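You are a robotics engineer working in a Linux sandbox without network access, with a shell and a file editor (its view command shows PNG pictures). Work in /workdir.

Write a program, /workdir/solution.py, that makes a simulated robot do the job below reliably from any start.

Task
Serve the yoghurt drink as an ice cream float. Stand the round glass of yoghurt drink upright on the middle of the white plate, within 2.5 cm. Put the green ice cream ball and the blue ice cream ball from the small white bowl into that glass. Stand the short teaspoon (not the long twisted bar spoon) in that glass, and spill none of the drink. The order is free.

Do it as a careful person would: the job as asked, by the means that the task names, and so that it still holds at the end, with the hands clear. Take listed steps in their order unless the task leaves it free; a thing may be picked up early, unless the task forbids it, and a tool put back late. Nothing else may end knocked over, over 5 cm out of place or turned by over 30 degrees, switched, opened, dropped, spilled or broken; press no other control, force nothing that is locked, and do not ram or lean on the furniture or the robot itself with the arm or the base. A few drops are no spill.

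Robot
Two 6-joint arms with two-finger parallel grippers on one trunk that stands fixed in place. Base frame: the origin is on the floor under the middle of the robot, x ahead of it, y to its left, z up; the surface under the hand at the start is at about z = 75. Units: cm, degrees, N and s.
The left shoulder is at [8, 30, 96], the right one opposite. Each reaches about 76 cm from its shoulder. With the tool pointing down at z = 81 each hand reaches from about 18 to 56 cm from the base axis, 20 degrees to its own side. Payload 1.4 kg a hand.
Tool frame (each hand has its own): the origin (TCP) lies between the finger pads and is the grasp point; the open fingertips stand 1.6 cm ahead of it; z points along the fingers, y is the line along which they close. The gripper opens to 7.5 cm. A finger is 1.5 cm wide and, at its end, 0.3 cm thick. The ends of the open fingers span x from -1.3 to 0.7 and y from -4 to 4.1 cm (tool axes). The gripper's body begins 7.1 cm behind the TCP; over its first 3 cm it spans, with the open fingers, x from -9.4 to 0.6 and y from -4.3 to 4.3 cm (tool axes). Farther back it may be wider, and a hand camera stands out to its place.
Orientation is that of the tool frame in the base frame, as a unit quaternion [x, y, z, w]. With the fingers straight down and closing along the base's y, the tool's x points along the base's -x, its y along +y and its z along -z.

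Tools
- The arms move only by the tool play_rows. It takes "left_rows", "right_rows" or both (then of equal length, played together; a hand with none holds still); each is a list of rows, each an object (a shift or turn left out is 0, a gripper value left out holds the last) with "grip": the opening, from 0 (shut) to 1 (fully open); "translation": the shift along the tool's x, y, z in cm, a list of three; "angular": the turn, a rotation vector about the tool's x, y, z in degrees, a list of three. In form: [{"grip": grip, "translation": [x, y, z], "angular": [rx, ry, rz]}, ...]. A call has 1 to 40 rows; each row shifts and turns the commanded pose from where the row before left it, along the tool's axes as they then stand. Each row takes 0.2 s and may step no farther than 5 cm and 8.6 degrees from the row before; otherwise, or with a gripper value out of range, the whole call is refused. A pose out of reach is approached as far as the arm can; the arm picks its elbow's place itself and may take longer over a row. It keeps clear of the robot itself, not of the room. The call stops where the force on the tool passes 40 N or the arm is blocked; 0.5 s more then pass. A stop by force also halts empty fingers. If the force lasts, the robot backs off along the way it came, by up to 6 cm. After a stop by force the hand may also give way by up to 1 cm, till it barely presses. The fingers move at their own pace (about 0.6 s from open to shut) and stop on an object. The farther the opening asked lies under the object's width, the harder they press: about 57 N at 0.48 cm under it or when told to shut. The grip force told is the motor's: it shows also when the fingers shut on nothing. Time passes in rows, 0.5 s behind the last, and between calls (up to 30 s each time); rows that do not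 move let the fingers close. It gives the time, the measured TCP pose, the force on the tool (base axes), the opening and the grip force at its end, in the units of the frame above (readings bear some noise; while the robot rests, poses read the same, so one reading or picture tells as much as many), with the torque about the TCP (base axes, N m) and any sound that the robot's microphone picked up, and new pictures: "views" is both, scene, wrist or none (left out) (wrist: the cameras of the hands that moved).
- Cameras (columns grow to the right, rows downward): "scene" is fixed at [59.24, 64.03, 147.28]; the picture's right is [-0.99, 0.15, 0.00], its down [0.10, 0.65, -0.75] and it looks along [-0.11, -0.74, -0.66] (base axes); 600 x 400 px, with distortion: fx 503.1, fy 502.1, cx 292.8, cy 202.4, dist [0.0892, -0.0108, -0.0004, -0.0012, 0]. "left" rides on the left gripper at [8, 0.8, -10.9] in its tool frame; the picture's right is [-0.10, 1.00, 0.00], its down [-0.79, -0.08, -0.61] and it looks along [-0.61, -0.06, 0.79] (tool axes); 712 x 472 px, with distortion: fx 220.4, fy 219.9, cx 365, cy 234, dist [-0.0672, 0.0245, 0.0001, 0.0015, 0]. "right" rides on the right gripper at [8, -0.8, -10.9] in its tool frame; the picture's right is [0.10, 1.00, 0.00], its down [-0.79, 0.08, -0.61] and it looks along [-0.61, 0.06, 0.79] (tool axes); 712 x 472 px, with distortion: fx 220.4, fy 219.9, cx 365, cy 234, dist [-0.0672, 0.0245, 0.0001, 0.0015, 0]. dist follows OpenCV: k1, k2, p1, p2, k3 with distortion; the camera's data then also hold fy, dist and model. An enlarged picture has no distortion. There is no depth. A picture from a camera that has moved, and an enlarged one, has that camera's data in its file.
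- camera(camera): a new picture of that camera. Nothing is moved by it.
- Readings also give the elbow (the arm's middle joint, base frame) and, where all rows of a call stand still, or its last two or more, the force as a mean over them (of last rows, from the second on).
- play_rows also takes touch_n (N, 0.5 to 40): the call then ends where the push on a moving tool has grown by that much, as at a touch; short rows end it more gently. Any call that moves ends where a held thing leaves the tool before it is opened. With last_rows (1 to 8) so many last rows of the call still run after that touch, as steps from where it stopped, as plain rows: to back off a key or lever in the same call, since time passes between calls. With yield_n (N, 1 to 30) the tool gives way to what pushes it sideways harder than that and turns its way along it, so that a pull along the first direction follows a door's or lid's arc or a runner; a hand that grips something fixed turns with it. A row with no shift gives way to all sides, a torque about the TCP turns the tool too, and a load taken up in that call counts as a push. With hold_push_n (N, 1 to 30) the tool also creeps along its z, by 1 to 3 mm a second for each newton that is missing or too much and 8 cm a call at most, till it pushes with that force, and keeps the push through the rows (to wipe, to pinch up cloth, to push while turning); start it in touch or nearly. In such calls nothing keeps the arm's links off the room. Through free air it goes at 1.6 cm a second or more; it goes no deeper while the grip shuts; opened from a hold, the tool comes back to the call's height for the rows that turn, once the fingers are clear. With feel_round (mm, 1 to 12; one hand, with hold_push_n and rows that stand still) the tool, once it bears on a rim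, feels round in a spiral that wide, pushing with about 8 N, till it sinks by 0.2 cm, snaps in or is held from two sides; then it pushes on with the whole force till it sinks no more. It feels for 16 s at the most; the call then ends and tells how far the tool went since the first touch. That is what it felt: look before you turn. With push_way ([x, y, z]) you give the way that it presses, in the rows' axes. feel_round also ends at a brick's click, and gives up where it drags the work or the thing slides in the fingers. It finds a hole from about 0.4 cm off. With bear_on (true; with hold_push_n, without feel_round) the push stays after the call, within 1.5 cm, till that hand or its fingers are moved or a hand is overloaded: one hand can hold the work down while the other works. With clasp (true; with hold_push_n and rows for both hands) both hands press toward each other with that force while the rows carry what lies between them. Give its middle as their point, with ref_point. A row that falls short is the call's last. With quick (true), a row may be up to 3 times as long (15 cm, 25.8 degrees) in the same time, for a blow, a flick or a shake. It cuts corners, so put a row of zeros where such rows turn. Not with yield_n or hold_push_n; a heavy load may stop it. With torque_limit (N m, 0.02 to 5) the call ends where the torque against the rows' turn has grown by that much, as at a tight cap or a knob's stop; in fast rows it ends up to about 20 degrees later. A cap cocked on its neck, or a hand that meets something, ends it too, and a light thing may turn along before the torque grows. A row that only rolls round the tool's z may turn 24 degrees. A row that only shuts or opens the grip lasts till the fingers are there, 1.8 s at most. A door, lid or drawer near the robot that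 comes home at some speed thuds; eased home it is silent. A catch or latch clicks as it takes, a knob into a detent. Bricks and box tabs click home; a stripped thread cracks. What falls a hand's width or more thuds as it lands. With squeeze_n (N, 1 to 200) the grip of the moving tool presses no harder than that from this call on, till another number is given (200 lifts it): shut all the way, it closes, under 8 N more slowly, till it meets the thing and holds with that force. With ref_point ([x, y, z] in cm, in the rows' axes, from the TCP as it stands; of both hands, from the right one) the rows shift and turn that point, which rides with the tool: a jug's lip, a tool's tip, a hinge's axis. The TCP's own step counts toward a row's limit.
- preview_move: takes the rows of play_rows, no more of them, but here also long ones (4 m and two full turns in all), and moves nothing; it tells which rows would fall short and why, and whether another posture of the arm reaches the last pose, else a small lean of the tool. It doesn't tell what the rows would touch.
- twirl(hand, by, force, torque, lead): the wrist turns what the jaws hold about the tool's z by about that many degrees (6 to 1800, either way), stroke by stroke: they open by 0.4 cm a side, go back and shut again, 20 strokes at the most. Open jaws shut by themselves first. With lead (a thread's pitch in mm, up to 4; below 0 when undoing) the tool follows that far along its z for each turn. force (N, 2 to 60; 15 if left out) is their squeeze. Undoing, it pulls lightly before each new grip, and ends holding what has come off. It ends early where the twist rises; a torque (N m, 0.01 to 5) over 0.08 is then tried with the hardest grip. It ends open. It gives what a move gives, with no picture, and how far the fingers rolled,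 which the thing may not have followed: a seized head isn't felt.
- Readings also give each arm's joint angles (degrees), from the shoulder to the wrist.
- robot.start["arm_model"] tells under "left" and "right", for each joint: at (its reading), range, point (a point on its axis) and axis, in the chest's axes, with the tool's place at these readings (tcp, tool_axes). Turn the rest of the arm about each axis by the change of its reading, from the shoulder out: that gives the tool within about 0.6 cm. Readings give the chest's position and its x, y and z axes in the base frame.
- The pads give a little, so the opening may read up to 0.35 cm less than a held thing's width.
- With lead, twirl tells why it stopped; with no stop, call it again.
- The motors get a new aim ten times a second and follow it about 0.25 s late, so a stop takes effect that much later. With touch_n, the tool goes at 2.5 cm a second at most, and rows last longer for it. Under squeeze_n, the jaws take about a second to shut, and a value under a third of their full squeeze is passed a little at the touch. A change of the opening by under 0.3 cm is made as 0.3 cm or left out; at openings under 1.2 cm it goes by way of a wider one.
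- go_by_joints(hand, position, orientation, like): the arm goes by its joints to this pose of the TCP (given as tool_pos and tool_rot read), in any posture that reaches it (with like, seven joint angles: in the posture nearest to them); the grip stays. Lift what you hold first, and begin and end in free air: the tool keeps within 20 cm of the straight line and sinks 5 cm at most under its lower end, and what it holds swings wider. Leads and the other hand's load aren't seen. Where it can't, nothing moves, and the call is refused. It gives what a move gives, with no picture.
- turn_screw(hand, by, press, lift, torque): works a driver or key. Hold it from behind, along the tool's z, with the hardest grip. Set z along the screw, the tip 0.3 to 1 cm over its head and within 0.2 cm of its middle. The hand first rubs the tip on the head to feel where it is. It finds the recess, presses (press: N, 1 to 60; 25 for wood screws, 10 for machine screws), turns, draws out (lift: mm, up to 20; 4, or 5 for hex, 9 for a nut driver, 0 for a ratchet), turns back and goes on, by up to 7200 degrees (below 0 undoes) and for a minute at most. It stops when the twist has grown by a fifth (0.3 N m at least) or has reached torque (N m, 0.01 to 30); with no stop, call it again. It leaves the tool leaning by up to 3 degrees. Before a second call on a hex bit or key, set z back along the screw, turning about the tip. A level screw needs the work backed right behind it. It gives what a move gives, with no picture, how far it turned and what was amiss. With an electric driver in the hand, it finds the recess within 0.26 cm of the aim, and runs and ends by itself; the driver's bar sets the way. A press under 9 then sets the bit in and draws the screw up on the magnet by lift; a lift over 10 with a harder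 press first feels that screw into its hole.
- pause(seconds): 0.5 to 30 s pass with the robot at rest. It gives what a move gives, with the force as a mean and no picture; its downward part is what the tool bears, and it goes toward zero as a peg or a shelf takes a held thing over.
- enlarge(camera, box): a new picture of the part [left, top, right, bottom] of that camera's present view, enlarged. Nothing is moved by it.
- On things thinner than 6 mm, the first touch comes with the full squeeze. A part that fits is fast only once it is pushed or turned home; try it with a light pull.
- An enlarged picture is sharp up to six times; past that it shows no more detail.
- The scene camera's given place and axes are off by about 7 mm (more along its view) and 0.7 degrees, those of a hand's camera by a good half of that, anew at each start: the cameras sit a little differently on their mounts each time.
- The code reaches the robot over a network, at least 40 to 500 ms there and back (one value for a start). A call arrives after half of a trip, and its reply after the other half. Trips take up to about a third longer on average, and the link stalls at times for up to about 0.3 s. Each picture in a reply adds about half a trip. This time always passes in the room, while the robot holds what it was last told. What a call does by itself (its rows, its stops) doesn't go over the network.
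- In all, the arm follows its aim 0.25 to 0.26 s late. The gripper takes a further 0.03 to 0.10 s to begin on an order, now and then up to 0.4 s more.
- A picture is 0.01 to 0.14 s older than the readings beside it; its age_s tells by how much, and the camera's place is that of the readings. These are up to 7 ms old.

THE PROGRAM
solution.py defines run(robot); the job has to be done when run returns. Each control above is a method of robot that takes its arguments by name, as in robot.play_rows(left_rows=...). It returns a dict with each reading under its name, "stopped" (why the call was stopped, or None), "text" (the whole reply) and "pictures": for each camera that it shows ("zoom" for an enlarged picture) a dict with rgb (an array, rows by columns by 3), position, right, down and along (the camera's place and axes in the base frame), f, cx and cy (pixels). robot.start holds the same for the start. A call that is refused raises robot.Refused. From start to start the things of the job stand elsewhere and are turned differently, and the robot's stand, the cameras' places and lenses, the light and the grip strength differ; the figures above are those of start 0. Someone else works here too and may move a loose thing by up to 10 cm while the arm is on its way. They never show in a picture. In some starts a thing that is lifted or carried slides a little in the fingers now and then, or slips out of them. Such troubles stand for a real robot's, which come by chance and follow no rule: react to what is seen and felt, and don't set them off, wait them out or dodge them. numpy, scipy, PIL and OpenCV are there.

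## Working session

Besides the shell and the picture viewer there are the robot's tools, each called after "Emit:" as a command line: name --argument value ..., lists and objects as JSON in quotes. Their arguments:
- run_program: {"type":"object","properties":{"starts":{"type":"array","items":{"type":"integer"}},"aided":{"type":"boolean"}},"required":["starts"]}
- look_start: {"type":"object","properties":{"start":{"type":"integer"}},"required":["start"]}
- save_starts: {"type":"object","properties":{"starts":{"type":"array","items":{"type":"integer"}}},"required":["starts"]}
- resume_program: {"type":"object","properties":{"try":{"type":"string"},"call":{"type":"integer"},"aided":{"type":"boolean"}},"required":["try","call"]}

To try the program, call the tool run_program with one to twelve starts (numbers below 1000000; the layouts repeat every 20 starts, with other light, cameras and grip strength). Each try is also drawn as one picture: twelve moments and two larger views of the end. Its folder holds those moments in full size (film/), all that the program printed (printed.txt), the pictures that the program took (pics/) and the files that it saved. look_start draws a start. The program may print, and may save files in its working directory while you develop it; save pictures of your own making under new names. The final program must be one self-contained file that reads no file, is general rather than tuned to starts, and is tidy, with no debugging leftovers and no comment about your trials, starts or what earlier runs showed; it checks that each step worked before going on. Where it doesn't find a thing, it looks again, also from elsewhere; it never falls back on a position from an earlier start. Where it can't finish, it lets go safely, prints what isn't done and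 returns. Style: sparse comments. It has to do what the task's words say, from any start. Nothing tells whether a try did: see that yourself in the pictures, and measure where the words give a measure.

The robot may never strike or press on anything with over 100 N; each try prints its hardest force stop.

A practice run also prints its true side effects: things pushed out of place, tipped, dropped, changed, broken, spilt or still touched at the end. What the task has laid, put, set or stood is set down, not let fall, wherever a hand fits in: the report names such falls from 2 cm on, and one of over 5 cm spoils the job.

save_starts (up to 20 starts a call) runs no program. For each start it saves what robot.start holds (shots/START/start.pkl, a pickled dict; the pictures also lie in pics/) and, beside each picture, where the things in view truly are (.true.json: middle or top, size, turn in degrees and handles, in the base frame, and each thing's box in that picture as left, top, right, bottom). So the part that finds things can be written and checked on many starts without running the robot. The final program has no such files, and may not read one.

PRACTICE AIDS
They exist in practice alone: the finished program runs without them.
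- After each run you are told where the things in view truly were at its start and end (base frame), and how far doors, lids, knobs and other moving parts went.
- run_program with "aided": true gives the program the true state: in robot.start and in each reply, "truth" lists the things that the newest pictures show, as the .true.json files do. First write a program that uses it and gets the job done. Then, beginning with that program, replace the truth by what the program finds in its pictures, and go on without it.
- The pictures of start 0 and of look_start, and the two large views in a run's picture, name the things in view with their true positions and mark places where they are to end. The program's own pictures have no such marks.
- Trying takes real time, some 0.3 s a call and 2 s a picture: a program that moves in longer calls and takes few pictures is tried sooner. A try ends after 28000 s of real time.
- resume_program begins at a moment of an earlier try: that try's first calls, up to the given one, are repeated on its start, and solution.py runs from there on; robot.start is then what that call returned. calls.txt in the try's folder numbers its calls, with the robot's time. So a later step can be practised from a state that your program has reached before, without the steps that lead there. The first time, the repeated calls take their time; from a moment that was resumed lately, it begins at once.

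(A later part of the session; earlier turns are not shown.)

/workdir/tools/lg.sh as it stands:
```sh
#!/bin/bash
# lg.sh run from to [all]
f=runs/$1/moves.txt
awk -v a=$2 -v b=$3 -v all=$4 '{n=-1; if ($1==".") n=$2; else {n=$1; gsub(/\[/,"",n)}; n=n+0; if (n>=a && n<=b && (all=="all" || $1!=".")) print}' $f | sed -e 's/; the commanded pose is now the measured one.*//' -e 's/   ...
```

```bash
cd /workdir && for r in "118 122" "158 162" "183 191" "199 205"; do W=130 tools/lg.sh 027_start29 $r all | grep -v "fit blue"; echo; done; W=130 tools/lg.sh 031_start29 8 32 all | grep -v "fit [gb][rl][eu]e.* score 0.[0-3]"; W=130 tools/lg.sh 027_start32 90 96 all
```

```text
 . 118 r n=7 p=[56.76 -2.39 81.02] lag=[0.22 0.1 0.82] [-0.1 -0.6 -0.2] F=[-0.8, 0.7, 2.5] w=3.59 0.1 
 . 119 r n=1 p=[56.38 -2.68 80.03] lag=[0.02 0.17 0.23] [-0.4 -0.2 0. ] F=[1.2, 1.6, 1.0] w=3.59 0.1 
 . 120 r n=1 p=[56.46 -2.84 80.29] lag=[-0.1 0.08 -0.11] [-0.5 -0. -0.1] F=[-4.4, -1.7, -0.9] w=3.59 0.1 
[121 226s] fit bowl [58.91 -3.5 75.02] tilt [-0.9 -1.4] score 0.6 d=[ 0.31 -0.4 0.02] tcp [56.49 -2.88 80.27]
[121 226s] fit green [57.67 -2.14 76.72] tilt [0. 0.] score 0.12 0.7 d=[0.47 0.16 0.22] tcp [56.49 -2.88 80.27]
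 . 122 r n=5 p=[56.92 -3.06 79. ] lag=[0.16 0.26 0.88] [-0.2 -0.6 -0.1] F=[0.1, 1.2, 0.9] w=3.59 0.1 
[122 228s] at ball [0.27 0.18 1.59]
[122 228s] trouble the fingers did not get round the green ball

 . 158 r n=7 p=[60.38 -2.98 80.93] lag=[ 0.17 -0.13 0.89] [ 0.1 -0.5 0.2] F=[0.2, -1.0, 1.4] w=3.59 0.2 
 . 159 r n=1 p=[59.6 -3.4 79.17] lag=[-0.21 -0.35 -0.25] [-0.5 0.6 0.1] F=[4.8, 1.9, 0.3] w=3.59 0.0 
 . 160 r n=2 p=[60.11 -3.13 80.49] lag=[-0.09 -0.3 -0.08] [-0.2 0. 0.1] F=[-11.4, -6.5, -0.1] w=3.59 0.1 
[161 298s] fit bowl [58.72 -3.54 74.79] tilt [ 0.1 -1.9] score 0.59 d=[ 0.22 -0.34 -0.21] tcp [60.07 -3.11 80.48]
[161 298s] fit green [60.62 -3.31 76.51] tilt [0. 0.] score 0.75 0.71 d=[-0.28 -0.31 0.01] tcp [60.07 -3.11 80.48]
 . 162 r n=6 p=[60.26 -3.1 78.79] lag=[0.16 0.02 0.94] [ 0. -0.5 0. ] F=[-0.3, -0.4, 0.7] w=3.59 0.0 
[162 301s] at ball [0.25 0.32 1.62]
[162 301s] trouble the fingers did not get round the green ball

 . 183 r n=7 p=[60.25 -3.68 80.86] lag=[ 0.15 -0.15 0.85] [ 0. -0.4 -0.1] F=[-0.1, -1.0, 2.6] w=3.59 0.1 
 . 184 r n=1 p=[59.92 -3.87 79.97] lag=[ 0.02 -0.22 0.38] [-0.2 0.1 -0.1] F=[2.8, 1.7, 0.2] w=3.59 0.1 
 . 185 r n=1 p=[59.91 -3.86 80.05] lag=[-0.12 -0.28 -0.01] [-0.2 0.1 -0.1] F=[-5.9, -3.7, -1.0] w=3.59 0.0 
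 . 186 r n=1 p=[60.18 -3.73 80.65] lag=[ 0. -0.2 0.2] [ 0.1 -0.3 0. ] F=[-6.1, -3.7, -1.0] w=3.59 0.2 
[187 355s] fit bowl [58.91 -3.28 74.8 ] tilt [-0. -1.7] score 0.63 d=[ 0.11 -0.38 -0.2 ] tcp [60.14 -3.72 80.62]
[187 355s] fit green [60.49 -3.66 76.48] tilt [0. 0.] score 0.42 0.7 d=[-0.21 -0.26 -0.02] tcp [60.14 -3.72 80.62]
 . 188 r n=6 p=[60.08 -3.69 78.43] lag=[ 0.2 -0.12 0.89] [ 0.1 -0.4 0. ] F=[1.0, 0.0, 2.6] w=3.59 0.0 
[188 358s] at ball [0.2 0.09 1.29]
 . 189 r n=2 p=[60.06 -3.69 78.39] lag=[ 0.18 -0.12 0.85] [-0. -0.4 -0. ] F=[-0.6, -0.3, 1.1] w=2.7 0.1 
 . 190 r n=5 p=[60.01 -3.7 77.03] lag=[ 0.13 -0.13 0.74] [ 0.1 -0.2 0. ] F=[1.1, -0.1, 1.2] w=2.7 0.0 
[190 361s] at ball [ 0.13 0.08 -0.11]
 . 191 r n=6 p=[60.04 -3.66 76.97] lag=[ 0.16 -0.09 0.68] [ 0. -0.5 -0. ] F=[0.7, -0.7, 1.6] w=2.08 0.0 

 . 199 r n=7 p=[60.49 -4.59 81.07] lag=[0.04 0.06 0.98] [-0.1 -0.6 -0.7] F=[-7.5, -1.9, 2.2] w=3.59 0.0 
 . 200 r n=1 p=[60.43 -4.53 80.55] lag=[0.11 0.08 0.92] [-0.1 -0.5 -0.3] F=[0.8, 0.4, 1.3] w=3.59 0.1 
[201 397s] fit bowl [59.1 -3.31 75.11] tilt [-1.4 -1.1] score 0.58 d=[ 0.3 -0.61 0.11] tcp [60.48 -4.54 80.52]
[201 397s] fit green [61.26 -3.68 76.81] tilt [0. 0.] score 0.19 0.77 d=[ 0.56 -0.28 0.31] tcp [60.48 -4.54 80.52]
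 . 202 r n=5 p=[60.27 -4.69 78.17] lag=[0.02 0.15 1. ] [-0.2 -0.7 -0.4] F=[-0.1, 0.5, 0.7] w=3.59 0.2 
[202 399s] at ball [-0.09 0.06 0.68]
 . 203 r n=2 p=[60.32 -4.76 77.93] lag=[0.07 0.08 0.76] [-0. -0.6 -0.2] F=[-2.1, -0.8, 2.7] w=2.59 0.0 
 . 204 r n=2 p=[60.31 -4.79 77.62] lag=[0.06 0.05 0.89] [-0. -0.7 -0.4] F=[-3.7, -1.0, 2.9] w=2.59 0.1 
[204 401s] at ball [-0.05 -0.04 0.13]
 . 205 r n=6 p=[60.34 -4.74 77.53] lag=[0.09 0.1 0.8 ] [-0. -0.6 -0.2] F=[-11.5, -4.7, 3.2] w=2.24 0.1 

 . 8 l n=6 p=[ 31.79 18.99 102.61] lag=[ 0.38 -0.12 -0.01] [-0. -0.4 0.1] F=[2.9, -1.2, 1.3] w=7.51 0.1 
 . 9 l n=15 p=[ 23.72 51.01 102.7 ] lag=[-0.06 -0.17 0.08] [ 0.3 -0.1 -0.1] F=[3.0, 1.4, 1.3] w=7.51 0.0 
 . 10 r n=15 p=[ 30.64 -17.75 102.46] lag=[-0.07 -0.16 -0.16] [ 0. 0.3 -0. ] F=[-1.6, -1.7, -3.0] w=7.51 0.0 
 . 11 r n=10 p=[53.32 -6.2 89.43] lag=[-0.31 -0.12 0.43] [-0. 0.2 -0.2] F=[-13.6, -5.9, -3.1] w=7.51 0.1 
[12 25s] fit bowl [58.8 -3.72 75.29] tilt [-0.9 -3.6] score 0.66 d=[ 0.1 -0.22 0.29] tcp [53.33 -6.18 89.42]
[12 25s] fit green [59.84 -5.75 77.01] tilt [0. 0.] score 0.75 0.64 d=[ 0.44 -0.05 0.31] tcp [53.33 -6.18 89.42]
[12 25s] fit blue [58.07 -1.73 76.98] tilt [0. 0.] score 0.82 0.84 d=[ 0.07 -0.33 0.28] tcp [53.33 -6.18 89.42]
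[12 25s] ball grasp left -0.62 z [ 0.47 -0.53 -0.71] x [-0.47 0.53 -0.71] tilt 0.0
 . 13 r n=10 p=[ 31.04 -17.59 102.6 ] lag=[ 0.33 0. -0.02] [ 0.2 -0.3 -0. ] F=[4.5, 1.8, 2.8] w=7.51 0.1 
 . 14 r n=15 p=[ 23.79 -51.17 102.54] lag=[ 0.02 0.01 -0.08] [-0.2 0.1 0.2] F=[0.9, 1.9, -1.1] w=7.51 0.1 
 . 15 l n=16 p=[ 29.89 15.77 102.66] lag=[0.21 0.05 0.04] [-0.3 0.1 0.3] F=[2.9, -0.7, 1.5] w=7.51 0.1 
 . 16 l n=15 p=[59.19 -4.9 88.04] lag=[-0.18 0.32 0.46] [0.3 0. 0.4] F=[-11.3, 6.0, -0.6] w=3.59 0.0 
[17 45s] fit bowl [59.64 -3.82 74.89] tilt [-0.9 0.5] score 0.6 d=[ 0.94 -0.32 -0.11] tcp [59.21 -4.93 88.03]
[17 45s] fit green [60.1 -5.8 76.59] tilt [0. 0.] score 0.53 0.8 d=[ 0.7 -0.1 -0.11] tcp [59.21 -4.93 88.03]
[17 45s] fit blue [58.99 -1.45 76.61] tilt [0. 0.] score 0.71 0.67 d=[ 0.99 -0.05 -0.09] tcp [59.21 -4.93 88.03]
 . 18 l n=7 p=[60.04 -5.61 80.85] lag=[ 0.23 -0.02 0.96] [-0.1 -0.6 0.3] F=[-2.6, 1.6, 1.6] w=3.59 0.1 
 . 19 l n=1 p=[59.25 -5.14 78.95] lag=[-0.15 0.11 -0.44] [0.6 0.6 0.3] F=[2.2, -1.4, 0.9] w=3.59 0.0 
[20 48s] fit bowl [59.16 -3.88 75.19] tilt [-0.8 1.7] score 0.61 d=[ 0.46 -0.38 0.19] tcp [59.23 -5.16 78.94]
 . 21 l n=2 p=[59.45 -5.39 78.98] lag=[0.14 0.05 0.46] [ 0. -0.3 0.2] F=[-6.3, 3.5, 1.5] w=3.59 0.0 
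[21 50s] at ball [ 0.29 -0.06 1.5 ]
[21 50s] trouble the fingers did not get round the green ball
 . 22 l n=10 p=[59.28 -5.15 86.11] lag=[-0.03 0.29 -1.43] [0.7 0.8 0.3] F=[-1.8, 1.6, -3.1] w=3.59 0.1 
 . 23 l n=15 p=[ 29.97 15.38 102.6 ] lag=[ 0.35 -0.25 -0.02] [-0.2 0. 0. ] F=[3.0, -1.9, 1.7] w=3.59 0.2 
 . 24 l n=16 p=[ 23.7 50.96 102.65] lag=[-0.08 -0.22 0.03] [ 0.1 0.2 -0.2] F=[-1.5, -2.8, -2.3] w=3.59 0.1 
 . 25 r n=15 p=[ 30.72 -17.92 102.51] lag=[-0.09 -0.11 -0.11] [ 0.2 0.2 -0.2] F=[-1.7, -1.4, -2.1] w=7.51 0.0 
 . 26 r n=11 p=[53.75 -6.38 89.45] lag=[-0.36 -0.02 0.35] [0.2 0.1 0. ] F=[-10.9, -3.7, -1.9] w=7.51 0.2 
[27 67s] fit bowl [58.71 -3.72 75.28] tilt [-0.7 -3.3] score 0.63 d=[ 0.01 -0.22 0.28] tcp [53.72 -6.4 89.44]
[27 67s] fit green [59.83 -5.7 77. ] tilt [0. 0.] score 0.73 0.65 d=[0.43 0. 0.3 ] tcp [53.72 -6.4 89.44]
[27 67s] fit blue [57.97 -1.74 77. ] tilt [0. 0.] score 0.82 0.85 d=[-0.03 -0.34 0.3 ] tcp [53.72 -6.4 89.44]
[27 67s] ball grasp right -0.58 z [ 0.18 0.62 -0.77] x [-0.22 -0.73 -0.64] tilt 0.0
 . 28 r n=11 p=[57.57 -2.28 88.3 ] lag=[-0.22 0.09 0.68] [-0. -0.4 -0.4] F=[-8.9, -1.6, 0.3] w=3.59 0.1 
[29 78s] fit bowl [59.09 -3.84 75.09] tilt [-1.9 0.3] score 0.52 d=[ 0.39 -0.34 0.09] tcp [57.63 -2.32 88.28]
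[29 78s] fit green [59.83 -5.89 76.81] tilt [0. 0.] score 0.51 0.8 d=[ 0.43 -0.19 0.11] tcp [57.63 -2.32 88.28]
[29 78s] fit blue [58.11 -1.82 76.83] tilt [0. 0.] score 0.73 0.75 d=[ 0.11 -0.42 0.13] tcp [57.63 -2.32 88.28]
 . 30 r n=7 p=[58.17 -2.31 80.99] lag=[0.04 0.2 0.99] [ 0.1 -0.8 -0.2] F=[1.0, 1.2, 1.6] w=3.59 0.1 
 . 31 r n=1 p=[57.91 -2.43 80.33] lag=[0.03 0.2 0.64] [-0. -0.4 -0.2] F=[6.8, 1.9, 0.5] w=3.59 0.1 
[32 82s] fit bowl [59.2 -3.87 75.21] tilt [-2. -0.2] score 0.6 d=[ 0.5 -0.37 0.21] tcp [57.94 -2.47 80.27]
 . 90 r n=7 p=[ 34.93 -11.91 80.73] lag=[0.17 0.04 0.39] [ 0.2 -0.6 0.2] F=[-0.6, 0.5, 2.0] w=3.6 0.0 
 . 91 r n=1 p=[ 34.23 -12.52 80.01] lag=[-0.02 0.01 -0.01] [-0.2 0.1 -0.1] F=[2.6, 1.6, -0.4] w=3.6 0.0 
 . 92 r n=1 p=[ 34.2 -12.53 80. ] lag=[-0.24 -0.04 -0.41] [-0.4 0.2 -0.1] F=[-0.9, -0.3, -1.3] w=3.6 0.1 
 . 93 r n=1 p=[ 34.43 -12.57 80.31] lag=[-0.23 -0.12 -0.51] [-0.3 0.3 -0.1] F=[-2.2, 0.7, -2.4] w=3.6 0.0 
[94 149s] fit bowl [ 34.14 -14.37 74.76] tilt [-0.3 -1.3] score 0.51 d=[ 0.14 -0.37 -0.24] tcp [ 34.52 -12.61 80.27]
[94 149s] fit bowl [ 34.14 -14.37 74.76] tilt [-0.3 -1.3] score 0.51 d=[ 0.14 -0.37 -0.24] tcp [ 34.52 -12.61 80.27]
[94 149s] fit blue [ 34.95 -12.38 76.48] tilt [0. 0.] score 0.64 0.71 d=[-0.05 -0.38 -0.22] tcp [ 34.52 -12.61 80.27]
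 . 95 r n=5 p=[ 35.19 -12.4 78.76] lag=[0.18 0.14 0.33] [-0. -0.4 -0.1] F=[-0.3, 2.0, 1.2] w=3.6 0.1 
[95 152s] at ball [0.41 0.26 1.44]
[95 152s] trouble the fingers did not get round the blue ball
 . 96 r n=10 p=[ 34.75 -12.78 87.02] lag=[-0.26 -0.24 -0.65] [-0.7 0.8 -0.1] F=[-0.5, 0.1, -4.2] w=3.6 0.0 
```

```bash
cd /workdir; cat build.sh; wc -l src/*.py; cat src/base.py src/arm.py
```

```text
#!/bin/bash
# build.sh [final]
cd /workdir/src
if [ "$1" = final ]; then cat base.py find.py fit.py see.py arm.py room.py job.py | grep -v '#D$' > ../solution.py
else cat base.py find.py fit.py see.py arm.py room.py dev.py job.py > ../solution.py; fi
python3 -m py_compile ../solution.py && wc -l ../solution.py
   229 src/arm.py
    45 src/arm0.py
    96 src/arm1.py
   106 src/base.py
    81 src/dev.py
    19 src/e1.py
    28 src/e2.py
    31 src/e3.py
    40 src/e4.py
    71 src/e5.py
    52 src/e6.py
    41 src/e7.py
    38 src/e8.py
   173 src/find.py
    59 src/fit.py
   738 src/job.py
    88 src/room.py
   174 src/see.py
  2109 total
import contextlib
import copy
import itertools
from typing import NamedTuple

import numpy as np
import cv2
from scipy.ndimage import distance_transform_edt, map_coordinates
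from scipy.spatial.transform import Rotation as Rot

UP = np.array([0.0, 0.0, 1.0])


def unit(v):
    v = np.asarray(v, float)
    return v / np.linalg.norm(v, axis=-1, keepdims=True)


def rotvec(v):
    return Rot.from_rotvec(v).as_matrix()


def logrot(R):
    return Rot.from_matrix(R).as_rotvec()


def tool_frame(yaw, pitch, roll=0.0):
    """Fingers down, pitched outward by pitch toward the heading yaw, then rolled about them."""
    down = np.diag([-1.0, 1.0, -1.0])
    return Rot.from_euler('ZY', [yaw, -pitch], degrees=True).as_matrix() @ down @ rotvec([0, 0, np.radians(roll)])


class View:
    def __init__(self, pic):
        self.rgb = np.asarray(pic['rgb'])
        self.p = np.array(pic['position'], float)
        u, _, vt = np.linalg.svd(np.array([pic['right'], pic['down'], pic['along']], float).T)
        self.R = u @ vt
        self.K = np.array([[pic['f'], 0, pic['cx']], [0, pic.get('fy', pic['f']), pic['cy']], [0, 0, 1]], float)
        self.dist = np.array(pic.get('dist', np.zeros(5)), float)
        self.open = np.ones(self.rgb.shape[:2], bool)

    def project(self, pts):
        c = (np.asarray(pts, float) - self.p) @ self.R
        z = np.maximum(c[..., 2], 1e-3)
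        x, y = c[..., 0] / z, c[..., 1] / z
        k1, k2, p1, p2, k3 = self.dist
        r2 = x * x + y * y
        g = 1 + r2 * (k1 + r2 * (k2 + r2 * k3))
        xd = x * g + 2 * p1 * x * y + p2 * (r2 + 2 * x * x)
        yd = y * g + p1 * (r2 + 2 * y * y) + 2 * p2 * x * y
        return np.stack([self.K[0, 0] * xd + self.K[0, 2], self.K[1, 1] * yd + self.K[1, 2]], -1)

    def sees(self, pts, margin=0):
        c = (np.asarray(pts, float) - self.p) @ self.R
        px, (h, w) = self.project(pts), self.rgb.shape[:2]
        ahead = c[..., 2] > 0.35 * np.linalg.norm(c, axis=-1)
        inside = np.all((px >= margin) & (px <= np.array([w, h]) - 1 - margin), axis=-1)
        return ahead & inside & self.open[px[..., 1].clip(0, h - 1).astype(int), px[..., 0].clip(0, w - 1).astype(int)]

    def rays(self, px):
        px = np.asarray(px, float)
        n = cv2.undistortPointsIter(px.reshape(-1, 1, 2), self.K, self.dist, None, None, (cv2.TERM_CRITERIA_COUNT, 20, 0))
        d = np.c_[n.reshape(-1, 2), np.ones(len(n))] @ self.R.T
        return unit(d).reshape(px.shape[:-1] + (3,))

    def on_plane(self, px, z):
        d = self.rays(px)
        return self.p + d * ((z - self.p[2]) / d[..., 2])[..., None]


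class Kinematics:
    def __init__(self, model, chest_pos, chest_axes):
        C, c = np.array(chest_axes, float).T, np.array(chest_pos, float)
        self.live = [i for i, a in enumerate(model['axis']) if np.linalg.norm(a) > 0.5]
        self.at = np.array(model['at'])[self.live]
        self.range = np.array(model['range'])[self.live]
        self.point = np.array(model['point'])[self.live] @ C.T + c
        self.axis = unit(np.array(model['axis'])[self.live] @ C.T)
        self.tcp = C @ np.array(model['tcp']) + c
        u, _, vt = np.linalg.svd(C @ np.array(model['tool_axes']).T)
        self.R0 = u @ vt

    def forward(self, q):
        R, t = np.eye(3), np.zeros(3)
        points, axes = [], []
        turns = rotvec(self.axis * np.radians(q - self.at)[:, None])
        for p, a, Q in zip(self.point, self.axis, turns):
            points.append(R @ p + t)
            axes.append(R @ a)
            t = t + R @ (p - Q @ p)
            R = R @ Q
        return R @ self.tcp + t, R @ self.R0, np.array(points), np.array(axes)

    def inverse(self, p, R, q0, margin=2.0):
        lo, hi = self.range[:, 0] + margin, self.range[:, 1] - margin
        q = np.clip(q0, lo, hi)
        for _ in range(40):
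            pp, RR, pts, ax = self.forward(q)
            e = np.r_[p - pp, 20 * logrot(R @ RR.T)]
            if np.linalg.norm(e) < 0.02:
                break
            J = np.r_[np.cross(ax, pp - pts).T, 20 * ax.T]
            dq = np.degrees(np.linalg.solve(J.T @ J + 1.0 * np.eye(len(q)), J.T @ e))
            q = np.clip(q + dq * min(1, 25 / np.abs(dq).max()), lo, hi)
        return q, float(np.linalg.norm(e))


FOLDED = np.array([0, 5, 88, 80, 90, 0.0])
OPEN, PAD_STIFFNESS = 7.5, 330
WIDTHS = {'glass': (5.5, 7.35), 'green': (1.2, 2.9), 'blue': (1.2, 2.9), 'spoon': (0.09, 2.9)}
TITLES = {'glass': 'the glass', 'green': 'the green ball', 'blue': 'the blue ball', 'spoon': 'the teaspoon', 'plate': 'the plate', 'bowl': 'the bowl'}


class Trouble(Exception):
    """An attempt did not work out; the step may be tried again."""


class Halted(Trouble):
    """The robot ended a move early."""


class Missing(Trouble):
    """A thing shows nowhere."""


def heading(v):
    return np.degrees(np.arctan2(v[1], v[0]))


def flat(v):
    return np.array([v[0], v[1], 0.0])


def eased(count):
    s = np.arange(1, count + 1) / count
    return 0.5 * s + 0.25 * (1 - np.cos(np.pi * s))


class Arm:
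    """aim is the commanded pose; p and R are the pose as read, which trails it. lens is the camera in the tool frame."""

    def __init__(self, robot, side):
        start = robot.start
        self.robot, self.side = robot, side
        self.kin = Kinematics(start['arm_model'][side], start['chest position'], start['chest axes'])
        self.base, self.parked, self.held, self.took = self.kin.point[0], False, None, None
        self.read(start)
        self.aim, self.aim_R = self.p, self.R
        self.lens = View(start['pictures'][side])
        self.lens.p, self.lens.R = self.R.T @ (self.lens.p - self.p), self.R.T @ self.lens.R
        self.mount = {'p': self.lens.p, 'R': self.lens.R, 'error': np.zeros(4), 'score': 0.0}
        self.calibrate(start['pictures'][side])

    def read(self, reply):
        self.p = np.array(reply[self.side + '_tool_pos'], float)
        self.R = Rot.from_quat(reply[self.side + '_tool_rot']).as_matrix()
        self.q = np.array(reply[self.side + '_joint angles'], float)[self.kin.live]
        self.width, self.force = reply[self.side + '_gripper_width'], reply[self.side + '_finger_force']

    def calibrate(self, pic):
        error, score = Look(pic, dict(self.mount, error=np.zeros(4)), self.width).mount_error()
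        if score > max(self.mount['score'], 0.4):
            self.mount.update(error=error, score=score)

    def look(self):
        pic = self.robot.camera(camera=self.side)['pictures'][self.side]
        if self.width > OPEN - 0.1 and self.mount['score'] < 0.85:
            self.calibrate(pic)
        return Look(pic, self.mount, self.width)

    def close_up(self, look, pts):
        """The part of the last look that shows pts, enlarged."""
        px, size = look.project(pts), np.array(look.rgb.shape[1::-1])
        half = np.minimum((np.ptp(px, axis=0) / size).max().clip(0.17) * size / 2, size / 2 - 1)
        middle = ((px.min(0) + px.max(0)) / 2).clip(half, size - 1 - half)
        reply = self.robot.enlarge(camera=self.side, box=np.r_[middle - half, middle + half].astype(int).tolist())
        return Look(reply['pictures']['zoom'], self.mount, self.width).tilted(logrot(look.tool @ self.R.T)[:2])

    def send(self, poses, grip=None, **options):
        rows, p, R = [], self.aim, self.aim_R
        for p1, R1 in poses:
            rows.append({'translation': (R.T @ (p1 - p)).tolist(), 'angular': np.degrees(logrot(R.T @ R1)).tolist()})
            p, R = p1, R1
        if grip is not None:
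            rows[0]['grip'] = min(grip / OPEN, 1.0)
        try:
            reply = self.robot.play_rows(**{self.side + '_rows': rows}, **options)
        except self.robot.Refused as refusal:
            raise Trouble(f'the {self.side} arm was refused a move: {refusal}')
        self.read(reply)
        log_move(self, reply, p, R, len(rows))  #D
        self.aim, self.aim_R, self.parked = p, R, False
        if reply['stopped']:
            self.settle(reply['stopped'])
        if 'out of reach' in reply['text'] and self.held != 'glass':
            if np.linalg.norm(p - self.p) > 2.5 or np.linalg.norm(logrot(R.T @ self.R)) > 0.15:
                self.settle('it fell short')
            self.aim, self.aim_R = self.p, self.R

    def settle(self, why):
        """After a stop the robot aims at the pose that it has."""
        self.read(self.robot.pause(seconds=1.0))
        self.aim, self.aim_R = self.p, self.R
        raise Halted(f'the {self.side} arm halted: {why}')

    def play(self, poses, grip=None, **options):
        for i in range(0, len(poses), 40):
            self.send(poses[i:i + 40], grip, **options)
            if self.held and not self.holds(self.held):
                raise Trouble(f'the {self.side} hand lost its load')
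            lag = self.p - self.aim
            if self.held != 'glass' and max(lag[2], np.hypot(*lag[:2])) > 2.4:
                self.relax()
                raise Trouble(f'the {self.side} hand met something')

    def line(self, by, R, step, turn):
        w = np.zeros(3) if R is None else logrot(self.aim_R.T @ R)
        count = max(1, int(np.ceil(max(np.linalg.norm(by) / step, np.degrees(np.linalg.norm(w)) / turn))))
        return [(self.aim + np.asarray(by) * s, self.aim_R @ rotvec(w * s)) for s in eased(count)]

    def shift(self, by, R=None, step=1.5, turn=4.0):
        self.play(self.line(by, R, step, turn))

    def relax(self):
        """Takes the command back to where the hand is, so that it no longer presses."""
        self.send(self.line(self.p - self.aim, self.R, 1.0, 3.0))

    def grip(self, width, wait=0, **options):
        self.play([(self.aim, self.aim_R)] * (1 + wait), grip=width, **options)

    def holds(self, name):
        """A ball is held so lightly that the fingers may not feel it; then the camera tells."""
        return WIDTHS[name][0] < self.width < WIDTHS[name][1] and (self.force > 0.7 or name in BALLS and self.look().in_hand(name))

    def seize(self, name, squeeze, width=0):
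        """A halt while the fingers close tells nothing; their readings afterwards do."""
        before = self.width
        with contextlib.suppress(Halted):
            self.grip(width, wait=5, squeeze_n=squeeze)
        if not self.holds(name):
            self.grip(before, wait=2)
            raise Trouble(f'{TITLES[name]} was missed')
        self.held, self.took = name, (self.p, self.R)

    def ease(self, force):
        """Grips anew, by position, till the fingers press with about this force: a squeeze limit is loose on thin things."""
        for _ in range(4):
            if not 0.7 * force < self.force < 1.4 * force:
                name, width = self.held, self.width + self.force / PAD_STIFFNESS
                self.held = None
                self.grip(width + 0.45, wait=1, squeeze_n=200)
                self.seize(name, 200, max(width - 0.06 - force / 87, 0))

    def release(self, by):
        self.held = None
        self.grip(self.width + by, wait=3)

    def rise(self, height=13.0):
        """Goes straight up or, where the joints do not allow that, up by the shoulder."""
        by = (TABLE + height - self.p[2]) * UP
        if by[2] < 1:
            return
        q = self.joints()
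        if self.kin.inverse(self.aim + by, self.aim_R, q, margin=1.0)[1] < 0.5:
            return self.shift(by, step=1.0)
        raised = [q - np.array([0, angle, 0, 0, 0, 0]) for angle in range(2, 40, 2)]
        self.play(self.path(q, min(raised, key=lambda r: abs(self.kin.forward(r)[0][2] - TABLE - height)), 0, 1.2))

    def reach(self, p, step=1.5, within=0.15, slack=1.7):
        """Goes straight till the reading is at p, without winding the command up by more than slack."""
        self.shift(p - self.p, step=step)
        for _ in range(3):
            if np.linalg.norm(p - self.p) < within or np.linalg.norm(self.aim + p - 2 * self.p) > slack:
                break
            self.shift(p - self.p, step=step)

    def lower(self, xy, lowest, step=0.4, gently=False):
        """Goes down over xy till the hand bears on something (True) or is at lowest."""
        light, firm = (-0.3, 0.9) if self.held == 'glass' or gently else (0.6, 1.4)
        stalls, moving = 0, False
        for _ in range(int((self.p[2] - lowest) / step) + 14):
            before = self.p[2]
            self.shift(np.r_[np.clip(0.6 * (xy[:2] - self.p[:2]), -0.4, 0.4) * (stalls == 0), -step], step=0.3)
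            followed, lag = before - self.p[2] > 0.4 * step, self.p[2] - self.aim[2]
            moving, stalls = moving or followed, 0 if followed else stalls + 1
            if lag > firm or (lag > light and stalls >= (4 if not moving else 1 if gently else 2)):
                return True
            if self.p[2] < lowest:
                break
        return False

    def solve(self, p, R):
        """Joint angles for a pose, or None."""
        turn = heading(p - 20 * R[:, 2] - self.base) * self.kin.axis[0, 2]
        seeds = [np.array([turn, 30, 90, 20, 90, roll]) for roll in (-80, 0, 80)]
        seed = max(seeds, key=lambda q: np.trace(self.kin.forward(q)[1].T @ R))
        q, miss = self.kin.inverse(p, R, seed, margin=4.0)
        return q if miss < 0.1 else None

    def joints(self):
        return self.kin.inverse(self.aim, self.aim_R, self.q, margin=0.0)[0]

    def path(self, q0, q1, arch, step):
        def poses(shares):
            return [self.kin.forward(q0 + (q1 - q0) * s - np.array([0, arch, 0, 0, 0, 0]) * np.sin(np.pi * s) ** 0.7)[:2] for s in shares]
        fine = poses(np.linspace(0, 1, 25).clip(0, 0.9999))
        size = max(max(np.linalg.norm(a[0] - b[0]) / step, np.degrees(np.linalg.norm(logrot(a[1].T @ b[1]))) / 5.2) for a, b in zip(fine, fine[1:]))
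        return poses(eased(int(24 * size) + 1).clip(0, 1 - 1e-9))

    def swing(self, q, body, step=3.0, **options):
        """Goes by the joints, arching the way till body (tool-frame points) stays above the things on the counter."""
        if self.parked:
            self.fold(q[0])
        for arch in (0, 5, 10, 15, 20):
            poses = self.path(self.joints(), q, arch, step)
            heights = [(p + body @ R.T)[:, 2].min() for p, R in poses]
            if min(heights) >= min(TABLE + 12, heights[0] - 0.3, heights[-1] - 0.3):
                break
        self.play(poses, **options)

    def fold(self, turn=None):
        q = self.joints()
        folded = np.r_[q[0], FOLDED[1:]]
        if np.abs(q - folded).max() > 12:
            self.parked = False
            self.swing(folded, hand_points(self.width))
        if turn is not None and abs(turn - q[0]) > 2:
            self.play(self.path(self.joints(), np.r_[turn, FOLDED[1:]], 0, 3.0))
        self.parked = False

    def park(self):
        if not self.parked:
            self.fold(-50)
            self.parked = True
```

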